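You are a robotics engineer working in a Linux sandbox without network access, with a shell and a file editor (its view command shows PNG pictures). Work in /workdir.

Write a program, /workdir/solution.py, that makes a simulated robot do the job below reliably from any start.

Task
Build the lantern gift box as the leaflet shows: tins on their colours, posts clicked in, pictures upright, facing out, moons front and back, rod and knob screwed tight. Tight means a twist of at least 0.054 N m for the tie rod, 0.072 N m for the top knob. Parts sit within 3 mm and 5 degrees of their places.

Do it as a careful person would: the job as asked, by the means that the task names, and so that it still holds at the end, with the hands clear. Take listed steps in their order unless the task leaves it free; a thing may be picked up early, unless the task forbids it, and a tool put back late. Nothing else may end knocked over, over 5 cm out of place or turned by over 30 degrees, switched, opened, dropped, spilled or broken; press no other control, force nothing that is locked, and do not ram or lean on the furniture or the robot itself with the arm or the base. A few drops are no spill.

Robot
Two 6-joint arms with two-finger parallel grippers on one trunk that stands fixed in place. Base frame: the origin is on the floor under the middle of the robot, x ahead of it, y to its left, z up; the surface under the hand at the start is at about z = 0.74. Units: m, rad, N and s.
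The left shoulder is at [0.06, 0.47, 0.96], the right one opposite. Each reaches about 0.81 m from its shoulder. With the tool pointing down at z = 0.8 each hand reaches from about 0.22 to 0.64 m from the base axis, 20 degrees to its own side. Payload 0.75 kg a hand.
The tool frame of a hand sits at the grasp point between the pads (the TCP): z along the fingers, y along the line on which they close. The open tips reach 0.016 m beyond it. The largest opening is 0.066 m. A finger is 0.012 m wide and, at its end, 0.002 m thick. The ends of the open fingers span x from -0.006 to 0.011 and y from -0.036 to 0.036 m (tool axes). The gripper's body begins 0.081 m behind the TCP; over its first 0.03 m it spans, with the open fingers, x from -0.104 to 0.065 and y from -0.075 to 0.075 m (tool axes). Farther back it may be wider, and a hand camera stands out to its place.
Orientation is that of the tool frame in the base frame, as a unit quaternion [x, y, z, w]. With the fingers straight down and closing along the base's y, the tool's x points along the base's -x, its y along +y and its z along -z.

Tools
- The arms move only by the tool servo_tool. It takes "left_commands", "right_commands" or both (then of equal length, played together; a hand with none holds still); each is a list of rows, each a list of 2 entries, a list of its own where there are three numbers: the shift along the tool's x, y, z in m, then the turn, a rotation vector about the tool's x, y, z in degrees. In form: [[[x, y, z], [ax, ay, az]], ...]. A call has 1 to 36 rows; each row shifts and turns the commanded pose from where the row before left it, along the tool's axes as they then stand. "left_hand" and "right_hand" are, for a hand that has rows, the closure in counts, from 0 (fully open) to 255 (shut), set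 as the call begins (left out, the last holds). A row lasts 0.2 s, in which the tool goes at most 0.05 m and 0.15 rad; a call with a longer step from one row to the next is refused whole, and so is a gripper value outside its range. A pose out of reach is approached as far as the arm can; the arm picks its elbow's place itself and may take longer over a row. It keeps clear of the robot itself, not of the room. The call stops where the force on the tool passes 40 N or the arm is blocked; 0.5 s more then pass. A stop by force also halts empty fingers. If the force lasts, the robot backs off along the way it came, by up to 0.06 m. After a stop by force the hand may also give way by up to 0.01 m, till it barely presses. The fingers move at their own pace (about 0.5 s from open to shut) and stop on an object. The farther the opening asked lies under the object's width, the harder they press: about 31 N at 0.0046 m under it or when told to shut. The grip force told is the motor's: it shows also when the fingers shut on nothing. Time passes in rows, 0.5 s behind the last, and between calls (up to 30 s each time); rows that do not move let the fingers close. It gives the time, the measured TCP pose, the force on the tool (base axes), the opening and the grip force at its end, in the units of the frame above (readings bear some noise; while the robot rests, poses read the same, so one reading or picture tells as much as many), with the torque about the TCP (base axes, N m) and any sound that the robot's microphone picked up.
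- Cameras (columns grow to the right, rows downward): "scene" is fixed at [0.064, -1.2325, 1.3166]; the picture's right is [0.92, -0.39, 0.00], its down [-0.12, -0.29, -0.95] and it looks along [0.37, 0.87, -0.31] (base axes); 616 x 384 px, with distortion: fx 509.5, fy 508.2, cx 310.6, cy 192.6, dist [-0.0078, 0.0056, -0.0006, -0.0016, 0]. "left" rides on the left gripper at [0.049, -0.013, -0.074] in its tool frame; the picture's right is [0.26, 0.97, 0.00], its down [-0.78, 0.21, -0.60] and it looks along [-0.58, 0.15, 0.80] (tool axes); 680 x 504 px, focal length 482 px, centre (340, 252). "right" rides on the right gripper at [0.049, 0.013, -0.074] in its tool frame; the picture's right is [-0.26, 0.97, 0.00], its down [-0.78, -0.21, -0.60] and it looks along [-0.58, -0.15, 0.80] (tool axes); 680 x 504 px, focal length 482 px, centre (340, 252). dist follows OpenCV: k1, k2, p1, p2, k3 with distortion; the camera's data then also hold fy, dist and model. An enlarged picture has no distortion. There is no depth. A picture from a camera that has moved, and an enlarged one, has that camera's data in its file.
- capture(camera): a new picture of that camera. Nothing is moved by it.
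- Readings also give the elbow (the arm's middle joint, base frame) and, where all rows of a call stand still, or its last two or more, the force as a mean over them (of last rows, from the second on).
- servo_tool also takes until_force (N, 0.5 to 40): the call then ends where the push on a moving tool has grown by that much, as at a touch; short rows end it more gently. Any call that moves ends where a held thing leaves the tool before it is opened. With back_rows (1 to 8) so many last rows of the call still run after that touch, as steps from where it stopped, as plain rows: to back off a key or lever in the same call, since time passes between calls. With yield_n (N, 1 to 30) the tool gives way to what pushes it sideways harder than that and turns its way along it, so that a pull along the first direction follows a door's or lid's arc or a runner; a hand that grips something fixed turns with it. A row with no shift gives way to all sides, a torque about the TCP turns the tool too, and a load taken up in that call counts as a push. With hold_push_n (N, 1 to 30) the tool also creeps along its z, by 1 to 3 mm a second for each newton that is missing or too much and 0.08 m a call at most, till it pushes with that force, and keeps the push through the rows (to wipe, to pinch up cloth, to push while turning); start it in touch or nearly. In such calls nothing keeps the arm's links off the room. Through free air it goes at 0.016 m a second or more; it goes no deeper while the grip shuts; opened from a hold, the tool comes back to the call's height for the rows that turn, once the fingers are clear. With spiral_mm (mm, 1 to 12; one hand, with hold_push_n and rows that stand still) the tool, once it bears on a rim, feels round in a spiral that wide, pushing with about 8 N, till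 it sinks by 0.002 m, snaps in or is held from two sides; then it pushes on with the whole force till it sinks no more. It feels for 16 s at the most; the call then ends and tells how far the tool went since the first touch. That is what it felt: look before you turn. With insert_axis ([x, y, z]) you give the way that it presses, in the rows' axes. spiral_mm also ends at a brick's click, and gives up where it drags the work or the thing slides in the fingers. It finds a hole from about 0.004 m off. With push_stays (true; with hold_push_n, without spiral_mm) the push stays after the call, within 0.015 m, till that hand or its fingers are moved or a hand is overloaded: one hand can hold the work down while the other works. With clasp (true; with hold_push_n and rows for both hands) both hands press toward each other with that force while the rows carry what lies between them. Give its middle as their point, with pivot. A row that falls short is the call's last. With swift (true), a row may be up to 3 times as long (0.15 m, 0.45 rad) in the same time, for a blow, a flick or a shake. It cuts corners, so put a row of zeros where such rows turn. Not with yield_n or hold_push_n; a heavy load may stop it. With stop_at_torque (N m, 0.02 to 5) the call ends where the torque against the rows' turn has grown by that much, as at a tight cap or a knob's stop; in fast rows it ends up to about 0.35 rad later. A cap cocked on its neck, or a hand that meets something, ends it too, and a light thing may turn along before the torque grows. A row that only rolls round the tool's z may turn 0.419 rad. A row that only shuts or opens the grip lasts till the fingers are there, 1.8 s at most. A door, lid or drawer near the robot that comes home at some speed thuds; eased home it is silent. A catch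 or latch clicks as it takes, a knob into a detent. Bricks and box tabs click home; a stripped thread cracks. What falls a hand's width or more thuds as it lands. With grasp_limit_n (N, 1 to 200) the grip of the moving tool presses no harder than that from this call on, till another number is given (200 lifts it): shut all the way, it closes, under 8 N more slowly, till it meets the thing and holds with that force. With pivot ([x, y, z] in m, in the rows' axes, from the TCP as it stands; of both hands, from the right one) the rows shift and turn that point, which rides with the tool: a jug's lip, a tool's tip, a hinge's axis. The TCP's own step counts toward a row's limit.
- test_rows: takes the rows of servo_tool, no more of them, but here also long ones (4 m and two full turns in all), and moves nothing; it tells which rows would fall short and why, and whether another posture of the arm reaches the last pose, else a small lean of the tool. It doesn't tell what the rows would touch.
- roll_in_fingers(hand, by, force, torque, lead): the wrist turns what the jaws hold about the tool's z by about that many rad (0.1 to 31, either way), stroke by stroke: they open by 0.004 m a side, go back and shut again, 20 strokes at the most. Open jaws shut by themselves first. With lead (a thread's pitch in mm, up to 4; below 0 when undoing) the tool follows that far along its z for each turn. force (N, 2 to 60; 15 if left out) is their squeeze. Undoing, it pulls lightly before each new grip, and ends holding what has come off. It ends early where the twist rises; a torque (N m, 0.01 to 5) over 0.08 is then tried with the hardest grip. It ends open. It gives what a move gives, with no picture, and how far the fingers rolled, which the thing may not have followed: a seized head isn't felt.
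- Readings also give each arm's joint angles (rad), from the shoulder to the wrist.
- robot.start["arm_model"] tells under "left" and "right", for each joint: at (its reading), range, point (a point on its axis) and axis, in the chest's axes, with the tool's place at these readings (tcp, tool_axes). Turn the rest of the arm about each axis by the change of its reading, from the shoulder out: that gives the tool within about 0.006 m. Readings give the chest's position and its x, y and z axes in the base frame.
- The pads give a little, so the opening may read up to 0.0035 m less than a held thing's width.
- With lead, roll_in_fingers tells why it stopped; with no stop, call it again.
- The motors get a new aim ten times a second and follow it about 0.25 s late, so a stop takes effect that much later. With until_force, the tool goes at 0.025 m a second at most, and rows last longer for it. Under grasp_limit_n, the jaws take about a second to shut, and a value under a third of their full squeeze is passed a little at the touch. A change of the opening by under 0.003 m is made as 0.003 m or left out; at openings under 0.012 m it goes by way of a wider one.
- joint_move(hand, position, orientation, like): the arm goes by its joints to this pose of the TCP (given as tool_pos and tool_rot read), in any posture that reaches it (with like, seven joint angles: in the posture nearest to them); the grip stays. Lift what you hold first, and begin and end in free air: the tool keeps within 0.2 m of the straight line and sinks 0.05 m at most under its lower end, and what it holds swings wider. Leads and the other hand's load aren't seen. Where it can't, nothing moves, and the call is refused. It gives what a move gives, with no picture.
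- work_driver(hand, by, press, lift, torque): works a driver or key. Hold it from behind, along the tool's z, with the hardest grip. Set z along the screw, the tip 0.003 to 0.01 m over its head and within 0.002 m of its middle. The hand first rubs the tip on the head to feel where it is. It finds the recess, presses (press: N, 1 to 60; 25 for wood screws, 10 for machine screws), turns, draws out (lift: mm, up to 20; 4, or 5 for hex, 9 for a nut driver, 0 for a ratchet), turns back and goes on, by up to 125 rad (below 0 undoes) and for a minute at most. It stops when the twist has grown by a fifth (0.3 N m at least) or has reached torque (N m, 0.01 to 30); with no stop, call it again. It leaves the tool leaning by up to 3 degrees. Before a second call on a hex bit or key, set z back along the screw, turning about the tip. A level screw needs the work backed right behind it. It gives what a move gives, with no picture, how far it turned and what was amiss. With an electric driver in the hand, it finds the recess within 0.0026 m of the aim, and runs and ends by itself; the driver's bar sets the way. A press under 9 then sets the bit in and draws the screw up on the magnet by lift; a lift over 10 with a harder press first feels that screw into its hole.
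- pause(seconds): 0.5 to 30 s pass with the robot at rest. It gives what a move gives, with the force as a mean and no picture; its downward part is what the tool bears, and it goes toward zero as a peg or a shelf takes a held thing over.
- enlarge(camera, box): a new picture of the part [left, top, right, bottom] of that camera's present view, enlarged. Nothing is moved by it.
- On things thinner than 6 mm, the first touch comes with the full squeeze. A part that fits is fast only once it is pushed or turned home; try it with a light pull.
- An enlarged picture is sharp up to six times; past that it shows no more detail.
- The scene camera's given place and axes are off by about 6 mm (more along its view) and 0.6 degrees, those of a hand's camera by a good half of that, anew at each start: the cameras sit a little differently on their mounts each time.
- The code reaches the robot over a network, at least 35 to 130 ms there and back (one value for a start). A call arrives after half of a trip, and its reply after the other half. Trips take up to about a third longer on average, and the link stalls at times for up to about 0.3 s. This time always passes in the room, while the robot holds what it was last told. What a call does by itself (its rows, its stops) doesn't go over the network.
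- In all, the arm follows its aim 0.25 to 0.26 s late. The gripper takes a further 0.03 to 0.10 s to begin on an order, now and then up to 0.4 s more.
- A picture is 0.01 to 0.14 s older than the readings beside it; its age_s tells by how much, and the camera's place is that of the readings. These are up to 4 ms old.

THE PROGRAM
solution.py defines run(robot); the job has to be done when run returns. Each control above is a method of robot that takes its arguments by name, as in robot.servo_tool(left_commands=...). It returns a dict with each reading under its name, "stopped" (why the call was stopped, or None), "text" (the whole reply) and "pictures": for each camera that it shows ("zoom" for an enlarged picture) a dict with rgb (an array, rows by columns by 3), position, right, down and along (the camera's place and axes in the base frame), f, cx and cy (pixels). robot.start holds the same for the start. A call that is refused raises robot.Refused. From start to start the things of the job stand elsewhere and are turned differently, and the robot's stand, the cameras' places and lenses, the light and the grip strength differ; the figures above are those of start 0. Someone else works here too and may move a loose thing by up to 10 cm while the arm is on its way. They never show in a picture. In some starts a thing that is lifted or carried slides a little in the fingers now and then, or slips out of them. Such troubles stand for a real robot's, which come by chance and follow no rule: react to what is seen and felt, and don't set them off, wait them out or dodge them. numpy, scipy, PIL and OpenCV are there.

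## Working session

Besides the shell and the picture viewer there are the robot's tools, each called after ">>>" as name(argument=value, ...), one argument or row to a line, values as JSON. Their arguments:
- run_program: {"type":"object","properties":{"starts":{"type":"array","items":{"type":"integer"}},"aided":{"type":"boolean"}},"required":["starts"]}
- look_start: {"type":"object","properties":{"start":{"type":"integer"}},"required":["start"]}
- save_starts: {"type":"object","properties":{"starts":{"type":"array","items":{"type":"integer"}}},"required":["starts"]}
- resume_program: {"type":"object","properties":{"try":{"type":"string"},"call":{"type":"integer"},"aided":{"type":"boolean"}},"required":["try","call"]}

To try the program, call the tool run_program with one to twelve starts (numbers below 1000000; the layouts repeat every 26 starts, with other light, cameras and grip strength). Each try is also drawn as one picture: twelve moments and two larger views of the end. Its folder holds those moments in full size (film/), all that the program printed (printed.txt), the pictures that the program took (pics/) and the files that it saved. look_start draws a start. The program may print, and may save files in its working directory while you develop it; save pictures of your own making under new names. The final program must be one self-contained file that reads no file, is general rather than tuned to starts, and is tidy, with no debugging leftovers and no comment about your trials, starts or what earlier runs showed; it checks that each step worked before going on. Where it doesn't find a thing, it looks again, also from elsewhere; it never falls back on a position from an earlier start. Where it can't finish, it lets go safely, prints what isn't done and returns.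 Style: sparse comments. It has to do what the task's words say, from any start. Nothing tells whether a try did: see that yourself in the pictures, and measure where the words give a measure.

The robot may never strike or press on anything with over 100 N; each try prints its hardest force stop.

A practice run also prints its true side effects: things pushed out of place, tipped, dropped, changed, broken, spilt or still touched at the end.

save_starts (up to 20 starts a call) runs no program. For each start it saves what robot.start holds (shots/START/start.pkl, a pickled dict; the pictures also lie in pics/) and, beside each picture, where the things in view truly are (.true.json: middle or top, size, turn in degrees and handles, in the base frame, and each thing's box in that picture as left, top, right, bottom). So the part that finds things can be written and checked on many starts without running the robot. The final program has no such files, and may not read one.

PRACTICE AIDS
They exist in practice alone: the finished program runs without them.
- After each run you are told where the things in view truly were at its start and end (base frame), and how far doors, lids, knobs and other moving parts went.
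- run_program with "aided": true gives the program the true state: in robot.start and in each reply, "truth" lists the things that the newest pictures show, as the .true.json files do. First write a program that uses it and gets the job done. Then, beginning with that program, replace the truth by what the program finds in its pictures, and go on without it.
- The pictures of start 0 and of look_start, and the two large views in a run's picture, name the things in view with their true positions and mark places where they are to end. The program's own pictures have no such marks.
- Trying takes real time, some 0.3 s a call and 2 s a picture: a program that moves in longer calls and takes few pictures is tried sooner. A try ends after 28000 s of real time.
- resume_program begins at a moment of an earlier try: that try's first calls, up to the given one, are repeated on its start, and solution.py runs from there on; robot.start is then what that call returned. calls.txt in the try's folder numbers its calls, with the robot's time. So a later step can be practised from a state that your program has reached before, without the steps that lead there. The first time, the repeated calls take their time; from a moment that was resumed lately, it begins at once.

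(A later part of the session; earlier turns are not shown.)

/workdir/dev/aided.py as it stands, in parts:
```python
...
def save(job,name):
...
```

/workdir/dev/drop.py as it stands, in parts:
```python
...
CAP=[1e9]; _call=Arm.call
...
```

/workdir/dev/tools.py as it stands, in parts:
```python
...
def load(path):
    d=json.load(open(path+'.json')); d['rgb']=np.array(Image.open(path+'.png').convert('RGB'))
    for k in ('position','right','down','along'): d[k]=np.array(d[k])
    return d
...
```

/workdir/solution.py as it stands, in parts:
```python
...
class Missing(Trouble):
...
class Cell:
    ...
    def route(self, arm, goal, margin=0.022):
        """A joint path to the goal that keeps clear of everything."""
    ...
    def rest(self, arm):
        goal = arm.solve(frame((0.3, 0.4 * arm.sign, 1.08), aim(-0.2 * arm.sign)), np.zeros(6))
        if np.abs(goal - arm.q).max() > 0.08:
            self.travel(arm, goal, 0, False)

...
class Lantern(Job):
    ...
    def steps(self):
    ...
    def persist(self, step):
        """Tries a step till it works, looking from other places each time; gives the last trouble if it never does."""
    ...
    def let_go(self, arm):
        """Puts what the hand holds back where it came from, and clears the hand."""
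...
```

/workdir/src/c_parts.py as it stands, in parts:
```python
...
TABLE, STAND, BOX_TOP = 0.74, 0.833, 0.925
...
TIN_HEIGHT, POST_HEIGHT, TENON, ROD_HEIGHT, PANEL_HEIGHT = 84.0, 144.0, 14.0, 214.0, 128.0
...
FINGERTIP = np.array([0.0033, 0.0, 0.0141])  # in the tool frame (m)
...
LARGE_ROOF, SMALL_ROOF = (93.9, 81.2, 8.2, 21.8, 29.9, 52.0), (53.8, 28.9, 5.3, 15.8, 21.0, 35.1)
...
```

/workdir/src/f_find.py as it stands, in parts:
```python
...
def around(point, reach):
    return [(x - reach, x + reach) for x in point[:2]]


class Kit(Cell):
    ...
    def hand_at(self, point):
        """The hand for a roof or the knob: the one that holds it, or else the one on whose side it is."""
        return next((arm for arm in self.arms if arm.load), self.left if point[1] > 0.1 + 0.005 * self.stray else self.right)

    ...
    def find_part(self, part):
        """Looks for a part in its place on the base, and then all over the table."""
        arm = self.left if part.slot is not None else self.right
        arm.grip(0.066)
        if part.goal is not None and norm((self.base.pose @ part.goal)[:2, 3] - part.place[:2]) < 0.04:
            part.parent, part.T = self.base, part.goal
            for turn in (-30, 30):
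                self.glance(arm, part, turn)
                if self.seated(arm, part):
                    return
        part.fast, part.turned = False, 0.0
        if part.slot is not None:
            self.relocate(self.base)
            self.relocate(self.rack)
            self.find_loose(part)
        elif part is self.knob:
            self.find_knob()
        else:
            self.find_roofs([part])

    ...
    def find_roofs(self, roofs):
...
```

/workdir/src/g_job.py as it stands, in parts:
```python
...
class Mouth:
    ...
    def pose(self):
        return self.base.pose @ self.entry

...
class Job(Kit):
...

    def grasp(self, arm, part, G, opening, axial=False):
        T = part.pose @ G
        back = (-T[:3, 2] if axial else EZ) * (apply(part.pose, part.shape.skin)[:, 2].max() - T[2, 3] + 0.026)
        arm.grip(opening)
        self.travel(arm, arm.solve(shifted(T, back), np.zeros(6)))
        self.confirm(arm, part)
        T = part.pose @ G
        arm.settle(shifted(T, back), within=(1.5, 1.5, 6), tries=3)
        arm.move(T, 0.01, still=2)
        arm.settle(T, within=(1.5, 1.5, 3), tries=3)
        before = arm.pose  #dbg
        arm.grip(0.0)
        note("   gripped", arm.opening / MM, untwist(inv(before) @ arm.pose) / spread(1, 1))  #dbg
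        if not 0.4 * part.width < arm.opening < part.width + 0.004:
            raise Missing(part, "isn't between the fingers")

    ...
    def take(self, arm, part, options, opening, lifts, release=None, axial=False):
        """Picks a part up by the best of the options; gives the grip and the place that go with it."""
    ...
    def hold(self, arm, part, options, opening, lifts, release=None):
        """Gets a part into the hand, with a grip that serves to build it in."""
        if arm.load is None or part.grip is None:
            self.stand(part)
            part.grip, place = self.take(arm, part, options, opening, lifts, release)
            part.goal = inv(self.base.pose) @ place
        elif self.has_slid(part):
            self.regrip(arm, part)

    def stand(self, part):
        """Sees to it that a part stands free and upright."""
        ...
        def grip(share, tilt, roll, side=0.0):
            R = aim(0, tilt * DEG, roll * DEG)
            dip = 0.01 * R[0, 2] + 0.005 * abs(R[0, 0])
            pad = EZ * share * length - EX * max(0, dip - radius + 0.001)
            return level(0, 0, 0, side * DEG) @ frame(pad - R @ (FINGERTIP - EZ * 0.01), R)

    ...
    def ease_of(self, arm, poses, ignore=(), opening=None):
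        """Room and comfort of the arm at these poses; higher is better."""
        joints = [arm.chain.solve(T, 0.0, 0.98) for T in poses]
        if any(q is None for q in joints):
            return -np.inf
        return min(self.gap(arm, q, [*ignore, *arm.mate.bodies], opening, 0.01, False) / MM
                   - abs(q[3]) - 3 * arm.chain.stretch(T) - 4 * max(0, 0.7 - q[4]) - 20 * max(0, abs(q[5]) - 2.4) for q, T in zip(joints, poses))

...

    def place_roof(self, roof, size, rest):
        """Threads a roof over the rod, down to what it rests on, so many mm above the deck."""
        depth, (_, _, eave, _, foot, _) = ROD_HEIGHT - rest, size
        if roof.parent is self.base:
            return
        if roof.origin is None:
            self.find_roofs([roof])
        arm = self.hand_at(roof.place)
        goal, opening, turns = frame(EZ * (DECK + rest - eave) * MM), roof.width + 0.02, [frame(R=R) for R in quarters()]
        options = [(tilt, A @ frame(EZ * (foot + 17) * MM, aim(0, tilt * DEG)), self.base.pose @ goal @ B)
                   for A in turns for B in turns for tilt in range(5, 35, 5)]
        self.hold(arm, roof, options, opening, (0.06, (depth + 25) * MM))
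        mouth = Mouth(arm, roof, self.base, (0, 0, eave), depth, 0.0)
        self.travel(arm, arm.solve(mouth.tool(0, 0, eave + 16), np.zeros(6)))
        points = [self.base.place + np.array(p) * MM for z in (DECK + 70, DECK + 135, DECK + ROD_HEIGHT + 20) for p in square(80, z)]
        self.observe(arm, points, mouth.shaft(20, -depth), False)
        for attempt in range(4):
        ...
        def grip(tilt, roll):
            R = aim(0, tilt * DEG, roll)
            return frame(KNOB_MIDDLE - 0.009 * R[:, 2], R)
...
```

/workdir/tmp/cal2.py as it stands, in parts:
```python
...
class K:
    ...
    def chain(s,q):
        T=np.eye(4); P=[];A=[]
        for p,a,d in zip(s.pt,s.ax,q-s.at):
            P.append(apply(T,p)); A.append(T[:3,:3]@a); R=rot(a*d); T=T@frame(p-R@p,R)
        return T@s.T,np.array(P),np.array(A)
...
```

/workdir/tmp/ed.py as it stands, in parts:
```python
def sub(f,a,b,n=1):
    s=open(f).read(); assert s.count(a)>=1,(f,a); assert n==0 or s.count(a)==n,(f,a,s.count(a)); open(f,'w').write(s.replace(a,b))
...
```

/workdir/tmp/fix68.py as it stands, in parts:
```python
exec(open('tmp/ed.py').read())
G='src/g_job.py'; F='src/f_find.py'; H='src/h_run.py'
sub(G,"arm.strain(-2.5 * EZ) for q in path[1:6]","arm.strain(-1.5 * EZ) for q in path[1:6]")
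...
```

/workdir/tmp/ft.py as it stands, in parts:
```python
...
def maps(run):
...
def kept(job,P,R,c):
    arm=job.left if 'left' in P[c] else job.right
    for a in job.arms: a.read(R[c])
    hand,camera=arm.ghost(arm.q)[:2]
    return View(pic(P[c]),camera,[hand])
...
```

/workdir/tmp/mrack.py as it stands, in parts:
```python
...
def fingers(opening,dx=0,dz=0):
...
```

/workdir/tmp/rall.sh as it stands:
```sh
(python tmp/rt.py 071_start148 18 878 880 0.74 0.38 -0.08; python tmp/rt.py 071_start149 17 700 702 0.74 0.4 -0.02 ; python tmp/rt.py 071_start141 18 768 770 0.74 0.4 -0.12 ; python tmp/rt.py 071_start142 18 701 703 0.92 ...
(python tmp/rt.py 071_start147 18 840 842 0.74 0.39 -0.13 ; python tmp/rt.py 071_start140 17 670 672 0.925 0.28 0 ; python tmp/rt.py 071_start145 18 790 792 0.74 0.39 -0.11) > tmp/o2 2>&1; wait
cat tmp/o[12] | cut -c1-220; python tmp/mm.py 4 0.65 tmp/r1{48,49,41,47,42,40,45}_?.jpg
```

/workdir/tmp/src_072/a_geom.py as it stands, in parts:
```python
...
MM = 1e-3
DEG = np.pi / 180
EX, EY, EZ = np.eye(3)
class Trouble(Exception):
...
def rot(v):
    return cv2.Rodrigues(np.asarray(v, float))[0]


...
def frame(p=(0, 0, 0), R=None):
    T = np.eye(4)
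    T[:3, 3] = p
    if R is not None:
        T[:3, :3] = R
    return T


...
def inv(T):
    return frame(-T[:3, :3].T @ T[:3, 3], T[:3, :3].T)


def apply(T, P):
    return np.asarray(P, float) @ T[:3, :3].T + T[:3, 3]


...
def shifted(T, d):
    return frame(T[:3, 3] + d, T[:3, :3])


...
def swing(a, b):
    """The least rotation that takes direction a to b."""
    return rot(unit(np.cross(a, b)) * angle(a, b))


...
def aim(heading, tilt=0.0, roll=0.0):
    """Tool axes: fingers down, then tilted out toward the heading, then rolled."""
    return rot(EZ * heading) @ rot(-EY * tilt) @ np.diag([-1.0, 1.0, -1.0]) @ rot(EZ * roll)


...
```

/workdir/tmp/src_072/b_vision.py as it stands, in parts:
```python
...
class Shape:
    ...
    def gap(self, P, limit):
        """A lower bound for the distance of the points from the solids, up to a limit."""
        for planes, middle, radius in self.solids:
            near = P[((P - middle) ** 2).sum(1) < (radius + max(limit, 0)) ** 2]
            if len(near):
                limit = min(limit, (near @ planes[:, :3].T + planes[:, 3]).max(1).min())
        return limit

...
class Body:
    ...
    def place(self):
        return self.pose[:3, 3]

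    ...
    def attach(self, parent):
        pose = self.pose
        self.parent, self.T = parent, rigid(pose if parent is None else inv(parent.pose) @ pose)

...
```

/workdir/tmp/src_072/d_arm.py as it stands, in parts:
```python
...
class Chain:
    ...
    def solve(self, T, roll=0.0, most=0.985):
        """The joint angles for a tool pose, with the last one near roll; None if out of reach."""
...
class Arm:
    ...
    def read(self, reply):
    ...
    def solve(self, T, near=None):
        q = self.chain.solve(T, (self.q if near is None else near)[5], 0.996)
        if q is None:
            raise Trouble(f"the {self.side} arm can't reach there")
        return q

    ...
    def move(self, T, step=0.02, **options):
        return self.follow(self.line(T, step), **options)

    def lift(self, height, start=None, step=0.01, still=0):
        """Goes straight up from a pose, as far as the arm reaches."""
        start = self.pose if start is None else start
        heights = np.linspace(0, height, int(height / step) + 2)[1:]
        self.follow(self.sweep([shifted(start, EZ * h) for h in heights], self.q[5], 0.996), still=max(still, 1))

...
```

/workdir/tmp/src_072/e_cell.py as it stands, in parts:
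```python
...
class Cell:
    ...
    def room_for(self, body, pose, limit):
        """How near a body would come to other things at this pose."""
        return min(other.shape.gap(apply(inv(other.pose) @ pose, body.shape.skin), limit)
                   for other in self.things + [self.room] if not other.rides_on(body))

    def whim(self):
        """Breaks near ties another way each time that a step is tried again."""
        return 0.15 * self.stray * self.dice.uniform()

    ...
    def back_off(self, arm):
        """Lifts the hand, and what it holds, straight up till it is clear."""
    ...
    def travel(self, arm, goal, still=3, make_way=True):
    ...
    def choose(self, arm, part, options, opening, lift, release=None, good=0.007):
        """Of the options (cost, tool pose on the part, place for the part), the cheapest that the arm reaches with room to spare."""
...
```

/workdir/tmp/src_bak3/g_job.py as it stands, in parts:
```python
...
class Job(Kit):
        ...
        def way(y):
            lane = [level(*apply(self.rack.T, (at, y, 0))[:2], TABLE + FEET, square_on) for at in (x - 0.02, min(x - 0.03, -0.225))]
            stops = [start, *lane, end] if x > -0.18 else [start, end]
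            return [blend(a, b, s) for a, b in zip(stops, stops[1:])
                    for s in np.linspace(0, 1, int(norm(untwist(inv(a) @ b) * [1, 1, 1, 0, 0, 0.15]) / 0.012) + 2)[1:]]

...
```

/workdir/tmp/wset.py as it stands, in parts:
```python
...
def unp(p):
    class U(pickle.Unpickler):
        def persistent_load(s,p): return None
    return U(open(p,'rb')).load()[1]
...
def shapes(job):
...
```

```bash
cd /workdir; cat > tmp/p1.py <<'EOF'
exec(open('tmp/ed.py').read())
sub('src/g_job.py','''    def grasp(self, arm, part, G, opening, axial=False):''','''    def grasp(self, arm, part, G, opening, axial=False, slack=0.004):''',1)
sub('src/g_job.py','''arm.opening < part.width + 0.004:''','''arm.opening < part.width + slack:''',1)
sub('src/g_job.py','''            self.stand(part)
            part.grip, place = self.take(arm, part, options, opening, lifts, release)''','''            if part.slot is not None:
                self.stand(part)
            part.grip, place = self.take(arm, part, options, opening, lifts, release, part.pose[2, 2] < 0.95)''',1)
sub('src/g_job.py','''    def place_roof(self, roof, size, rest):
        """Threads a roof over the rod, down to what it rests on, so many mm above the deck."""
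        depth, (_, _, eave, _, foot, _) = ROD_HEIGHT - rest, size
        if roof.parent is self.base:
            return
        if roof.origin is None:
            self.find_roofs([roof])
        arm = self.hand_at(roof.place)
''','''    def pinch_eaves(self, arm, roof, half, eave):
        """Takes an upturned roof by its rim; as it lifts off, it swings in line with the fingers."""
        pad, flat = frame(FINGERTIP - EZ * 0.006), np.c_[-EY, EZ, -EX]
        options = [(2 * lean + abs(skew) / 4 + abs(y) * 20 + 10 * self.whim(), frame(
            A @ (half - 6, y * half, eave + 2.5) * MM, A @ rot(EZ * skew * DEG) @ rot(EY * lean * DEG) @ flat @ B) @ inv(pad), None)
            for A in quarters() for B in quarters()[::2] for y in (-0.6, 0, 0.6) for skew in (-45, -20, 0, 20, 45) for lean in (0, 15, 28, 40)]
        G, _ = self.choose(arm, roof, options, 0.04, (0.06, 0))
        roof.grip, roof.width = None, 0.003
        self.grasp(arm, roof, G, 0.04, True, 0.018)
        roof.parent, roof.T, arm.load = arm.hand, pad @ frame(R=swing(G[2, :3], np.sign(G[2, 1]) * EY)) @ inv(G @ pad), roof
        arm.lift(0.08)
        self.back_off(arm)

    def lay_roof(self, arm, roof):
        """Sets the far rim of a pinched roof on the table, the right way up, and lets the near one slide off the fingers."""
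        ways = []
        for (x, y), heading, tilt in itertools.product(itertools.product((0.3, 0.33), (0.27, 0.33, 0.4)), range(0, 360, 20), (45, 58)):
            R = aim(heading * DEG, tilt * DEG) @ rot(EZ * np.pi / 2)
            R = R @ rot(EZ * np.pi * ((R @ roof.T[:3, 2])[2] < 0))
            P = apply(frame(R=R) @ roof.T, roof.shape.skin)
            T = frame(np.array([x, arm.sign * y, TABLE + 0.004]) - np.r_[P[:, :2].mean(0), P[:, 2].min()], R)
            poses = [shifted(T, EZ * 0.04), T, T @ frame(-EZ * 0.04)]
            ways.append((self.ease_of(arm, poses, opening=0.03) + self.room_for(roof, T @ roof.T, 0.02) / MM + 0.2 * tilt + self.whim(), poses))
        above, down, away = max(ways, key=lambda way: way[0])[1]
        note("   lay", max(w[0] for w in ways), down[:3, 3], down[:3, 2])  #dbg
        self.travel(arm, arm.solve(above, np.zeros(6)))
        arm.move(down, 0.005, still=2)
        roof.attach(None)
        arm.load = None
        arm.grip(0.03)
        arm.move(away, 0.005)
        arm.lift(0.05)
        arm.grip(0.066)
        self.find_roofs([roof])

    def place_roof(self, roof, size, rest):
        """Threads a roof over the rod, down to what it rests on, so many mm above the deck."""
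        depth, (half, _, eave, collar, foot, _) = ROD_HEIGHT - rest, size
        if roof.parent is self.base:
            return
        if roof.origin is None or roof not in self.things:
            self.find_roofs([roof])
        arm = self.hand_at(roof.place)
        if arm.load is None and roof.T[2, 2] < 0:
            self.pinch_eaves(arm, roof, half, eave)
        if arm.load is roof and roof.grip is None:
            self.lay_roof(arm, roof)
        roof.width = 2 * collar * MM
''',1)
EOF
python tmp/p1.py; python build.py dev/aided.py dev/full.py; sed -n 1,131p src/a_geom.py | grep -A8 -E "def aim|def swing"
cat > tmp/rt2.py <<'EOF'
exec(open('/workdir/tmp/ft.py').read().split("if __name__")[0])
note=print
run,K=sys.argv[1],int(sys.argv[2]); cache=f'/workdir/tmp/roof_{run}.npy'
job=unp(f'/workdir/runs/{run}/fail{K}.pkl')
roof=job.roofs[K-17]
if roof not in job.things: job.things.append(roof)
shapes(job)
P,R=maps(run)
vs=[kept(job,P,R,int(c)) for c in sys.argv[3:5]]
floor=float(sys.argv[5]); pt=np.array(list(map(float,sys.argv[6:8])))
job.search_views=lambda part:[(vs,around(pt,.16),floor)]
if os.path.exists(cache): roof.T=np.load(cache); roof.parent=None
else: job.find_roofs([roof]); np.save(cache,roof.T)
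job.stray=0
job.grasp=lambda *a:None; job.back_off=lambda a:None; job.find_roofs=lambda r:None
def trav(arm,q,*a,**k): print('   travel q',q, 'gap',job.gap(arm,q))
job.travel=trav
for a in job.arms: a.lift=a.move=a.grip=lambda *x,**k:None
def hold(arm,part,options,opening,lifts):
    if part.T[2,2]>0 and part.T[2,2]<.99 and part.place[2]>.88: print(job.choose(arm,part,options,opening,lifts)[0][:3,2])
    raise Trouble('end')
job.hold=hold
t=time.time()
try: job.place_roof(roof,*[(LARGE_ROOF,130),(SMALL_ROOF,174)][K-17])
except Trouble as e: print(e)
print(run,time.time()-t)
EOF
sed 's/rt.py/rt2.py/g; s/; python tmp.mm.py.*//' tmp/rall.sh > tmp/rall2.sh; bash tmp/rall2.sh
```

```text
def swing(a, b):
    """The least rotation that takes direction a to b."""
    return rot(unit(np.cross(a, b)) * angle(a, b))


def turn_about(axis, a, b):
    """The angle about an axis that takes a toward b."""
    return float(np.arctan2(axis @ np.cross(a, b), a @ b - (axis @ a) * (axis @ b)))

--
def aim(heading, tilt=0.0, roll=0.0):
    """Tool axes: fingers down, then tilted out toward the heading, then rolled."""
    return rot(EZ * heading) @ rot(-EY * tilt) @ np.diag([-1.0, 1.0, -1.0]) @ rot(EZ * roll)


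def blend(A, B, s):
    return frame(A[:3, 3] + s * (B[:3, 3] - A[:3, 3]), A[:3, :3] @ rot(s * rotvec(A[:3, :3].T @ B[:3, :3])))
   candidate small roof 0.37 [ 0.44 -0.07  0.75] 85
   roof small roof (289, 0.655328798185941) [ 0.42 -0.08  0.76] -113.66995813192104 [ 0. -0. -1.] [3.9, 3.9, 3.9, 3.9, 3.9, 3.9]
   choose small roof (153, np.float64(1.3), 90) pick z [ 0.08  0.76 -0.64] at [ -3.3  -54.     2.59]
   lay 39.254711669577645 [ 0.31 -0.45  0.8 ] [-0.15  0.84 -0.53]
   travel q [-0.49  0.39  2.26  0.76  1.35  1.96] gap 0.03
end
071_start148 3.4660542011260986
   candidate large roof 0.27 [ 0.48 -0.08  0.75] 80
   roof large roof (308, 0.5789473684210527) [ 0.49 -0.1   0.77] -46.25556934386305 [ 0.14 -0.15 -0.98] [3.2, 3.2, 1.4, 1.1, 0.7, 0.5]
   choose large roof (107, np.float64(6.2), 85) pick z [-0.42  0.45 -0.79] at [-94.1  -53.04   5.49]
   lay 39.29739161281668 [ 0.3  -0.49  0.85] [ 0.65  0.55 -0.53]
   travel q [-0.87 -0.06  2.75  1.31  1.07  2.09] gap 0.02946607814091118
end
071_start149 2.9919698238372803
   candidate small roof 0.37 [ 0.43 -0.16  0.75] 50
   roof small roof (381, 0.7514792899408284) [ 0.44 -0.17  0.76] -125.69034003674547 [ 0.46 -0.34 -0.82] [5.7, 5.6, 5.6, 5.5, 5.5, 5.5]
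   choose small roof (61, np.float64(4.7), 107) pick z [-0.51  0.38 -0.77] at [ -3.3  -55.62   5.7 ]
   lay 39.2547961985834 [ 0.31 -0.45  0.8 ] [-0.15  0.84 -0.53]
   travel q [-0.49  0.39  2.26  0.76  1.35  1.96] gap 0.03
end
071_start141 2.7278823852539062
   roof small roof (497, 0.8367003367003367) [ 0.28 -0.06  0.94] -84.33007378059725 [ 0.04 -0.49  0.87] [6.5, 6.4, 6.2, 0.1, -0.5, -0.8]
   choose small roof (22, 7.0, 48) pick z [-0.04  0.56 -0.83] at [ 0.  0. 38.]
[-0.09  0.   -1.  ]
end
071_start142 0.11822724342346191
   candidate small roof 0.44 [ 0.39 -0.12  0.75] 85
   roof small roof (408, 0.7861271676300579) [ 0.39 -0.14  0.76] -25.80622900705923 [ 0.29 -0.15 -0.94] [5.8, 5.7, 5.7, 5.7, 5.7, 5.7]
   choose small roof (87, 7.0, 115) pick z [-0.46  0.23 -0.86] at [-54.     3.3    2.59]
   lay 39.25456247503483 [ 0.31 -0.45  0.8 ] [-0.15  0.84 -0.53]
   travel q [-0.49  0.39  2.26  0.76  1.35  1.96] gap 0.03
end
071_start147 2.852731704711914
   roof large roof (517, 0.8003095975232198) [0.34 0.01 0.94] -7.931000090236174 [0.75 0.   0.66] [4.2, -0.8, -0.9, -0.9, -0.9, -1.2]
no way to take the large roof
071_start140 0.053412675857543945
   candidate small roof 0.56 [ 0.4  -0.14  0.75] 15
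   roof small roof (428, 0.781021897810219) [ 0.39 -0.15  0.76] -145.18416330946852 [-0.  0. -1.] [5.5, 5.5, 5.5, 5.5, 5.5, 5.5]
   choose small roof (145, np.float64(1.9), 133) pick z [-0.16  0.75 -0.64] at [ -3.3  -54.     2.59]
   lay 39.25571312244408 [ 0.31 -0.45  0.8 ] [-0.15  0.84 -0.53]
   travel q [-0.49  0.39  2.26  0.76  1.35  1.96] gap 0.03
end
071_start145 3.747725486755371
```

```bash
cd /workdir; cat > tmp/p1.py <<'EOF'
exec(open('tmp/ed.py').read())
sub('src/g_job.py','''        """Takes an upturned roof by its rim; as it lifts off, it swings in line with the fingers."""
        pad, flat = frame(FINGERTIP - EZ * 0.006), np.c_[-EY, EZ, -EX]
        options = [(2 * lean + abs(skew) / 4 + abs(y) * 20 + 10 * self.whim(), frame(
            A @ (half - 6, y * half, eave + 2.5) * MM, A @ rot(EZ * skew * DEG) @ rot(EY * lean * DEG) @ flat @ B) @ inv(pad), None)
            for A in quarters() for B in quarters()[::2] for y in (-0.6, 0, 0.6) for skew in (-45, -20, 0, 20, 45) for lean in (0, 15, 28, 40)]
''','''        """Takes a tipped or upturned roof by its rim; as it lifts off, it swings in line with the fingers."""
        pad, down, options = frame(FINGERTIP - EZ * 0.006), -np.sign(roof.T[2, 2]), []
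        for A, B, y, skew, lean in itertools.product(quarters(), quarters()[::2], (-0.6, 0, 0.6), (-45, -20, 0, 20, 45), (0, 15, 28, 40)):
            R = A @ rot(EZ * skew * DEG) @ rot(EY * down * lean * DEG) @ np.c_[-EY, EZ, -EX] @ B
            G = frame(A @ (half - 6, y * half, eave + 2.5) * MM, R) @ inv(pad)
            options.append((2 * lean + abs(skew) / 4 + 20 * abs(y) + 10 * self.whim(), G, None))
''',1)
sub('src/g_job.py','roof.T[2, 2] < 0:','roof.T[2, 2] < 0.8:',1)
sub('src/g_job.py','''        self.grasp(arm, roof, G, 0.04, True, 0.018)
''','''        self.grasp(arm, roof, G, 0.04, True, 0.018)
        roof.origin = roof.T
''',1)
EOF
python tmp/p1.py; python build.py dev/aided.py dev/full.py; python tmp/rt2.py 071_start140 17 670 672 0.925 0.28 0
cat > dev/e24.py <<'EOF'
class Held(BaseException): pass
_hold=Job.hold
def hold(s,*a,**k):
    _hold(s,*a,**k); raise Held()
Job.hold=hold
@guarded
def run(robot):
    job=Lantern(robot); steps=job.steps()
    for K in range(4):
        job.persist(steps[K][1]); job.done+=1
    first=int(RNG.random()<.6)
    for n in range(4):
        K=17+first; roof=job.roofs[first]; c=CALLS[0]; CAP[0]=c+170; note('STEP',K,steps[K][0])
        def step():
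            if n and not step.begun: step.begun=True; raise Missing(roof,'was dropped on purpose')
            steps[K][1]()
        step.begun=False
        try: trouble=job.persist(step)
        except Held: trouble=None
        except Enough: trouble='capped'
        CAP[0]=1e9; note('OUTCOME',roof.name,trouble or 'ok',CALLS[0]-c)
        if trouble or n==3: break
        arm=next(a for a in job.arms if a.load); job.stray=0
        for _ in range(200):
            T=frame((RNG.uniform(.4,.48),RNG.uniform(-.17,-.05),RNG.uniform(.89,.95)),aim(RNG.uniform(0,80)*DEG,RNG.uniform(85,115)*DEG,RNG.choice([0,np.pi])))
            q=arm.chain.solve(T,0.0,.97)
            if q is not None and job.gap(arm,q)>.025 and job.route(arm,q): break
        job.travel(arm,q); arm.load=None; roof.attach(None); note('DROP',roof.name,roof.place,roof.T[:3,2])
        arm.grip(.066); arm.grip(.066); arm.aimed=None
        job.things.remove(roof); job.rest(arm); job.things.append(roof); roof.goal=None
    for arm in job.arms: job.let_go(arm)
EOF
python build.py dev/aided.py dev/res.py dev/drop.py dev/e24.py; python -c "
import ast;ast.parse(open('/workdir/solution.py').read())"; python -m pyflakes solution.py 2>&1 | head
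```

```text
   choose large roof (14, np.float64(6.7), 114) pick z [ 0.64  0.21 -0.74] at [-96.64   0.33  10.7 ]
   lay 39.45811689076281 [ 0.28 -0.47  0.86] [ 0.15  0.84 -0.53]
   travel q [-0.71  0.1   2.45  0.84  1.37  2.08] gap 0.03
end
071_start140 2.4965147972106934
python3.13: No module named pyflakes
```

```bash
cd /workdir; ls; diff -rq src tmp/src_072; wc -l src/*.py; cat dev/e24.py; grep -n "sorted(twists)" src/*.py
```

```text
build.py
dev
pics
runs
shots
solution.py
src
start0
tmp
Files src/c_parts.py and tmp/src_072/c_parts.py differ
Files src/f_find.py and tmp/src_072/f_find.py differ
Files src/g_job.py and tmp/src_072/g_job.py differ
   131 src/a_geom.py
   501 src/b_vision.py
   156 src/c_parts.py
   373 src/d_arm.py
   318 src/e_cell.py
   406 src/f_find.py
   857 src/g_job.py
    78 src/h_run.py
  2820 total
class Held(BaseException): pass
_hold=Job.hold
def hold(s,*a,**k):
    _hold(s,*a,**k); raise Held()
Job.hold=hold
@guarded
def run(robot):
    job=Lantern(robot); steps=job.steps()
    for K in range(4):
        job.persist(steps[K][1]); job.done+=1
    first=int(RNG.random()<.6)
    for n in range(4):
        K=17+first; roof=job.roofs[first]; c=CALLS[0]; CAP[0]=c+170; note('STEP',K,steps[K][0])
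        def step():
            if n and not step.begun: step.begun=True; raise Missing(roof,'was dropped on purpose')
            steps[K][1]()
        step.begun=False
        try: trouble=job.persist(step)
        except Held: trouble=None
        except Enough: trouble='capped'
        CAP[0]=1e9; note('OUTCOME',roof.name,trouble or 'ok',CALLS[0]-c)
        if trouble or n==3: break
        arm=next(a for a in job.arms if a.load); job.stray=0
        for _ in range(200):
            T=frame((RNG.uniform(.4,.48),RNG.uniform(-.17,-.05),RNG.uniform(.89,.95)),aim(RNG.uniform(0,80)*DEG,RNG.uniform(85,115)*DEG,RNG.choice([0,np.pi])))
            q=arm.chain.solve(T,0.0,.97)
            if q is not None and job.gap(arm,q)>.025 and job.route(arm,q): break
        job.travel(arm,q); arm.load=None; roof.attach(None); note('DROP',roof.name,roof.place,roof.T[:3,2])
        arm.grip(.066); arm.grip(.066); arm.aimed=None
        job.things.remove(roof); job.rest(arm); job.things.append(roof); roof.goal=None
    for arm in job.arms: job.let_go(arm)
src/g_job.py:495:            if len(twists) > 3 and np.mean(twists[-4:]) > 0.8 * tight and sorted(twists)[-2] > 1.3 * tight:
```

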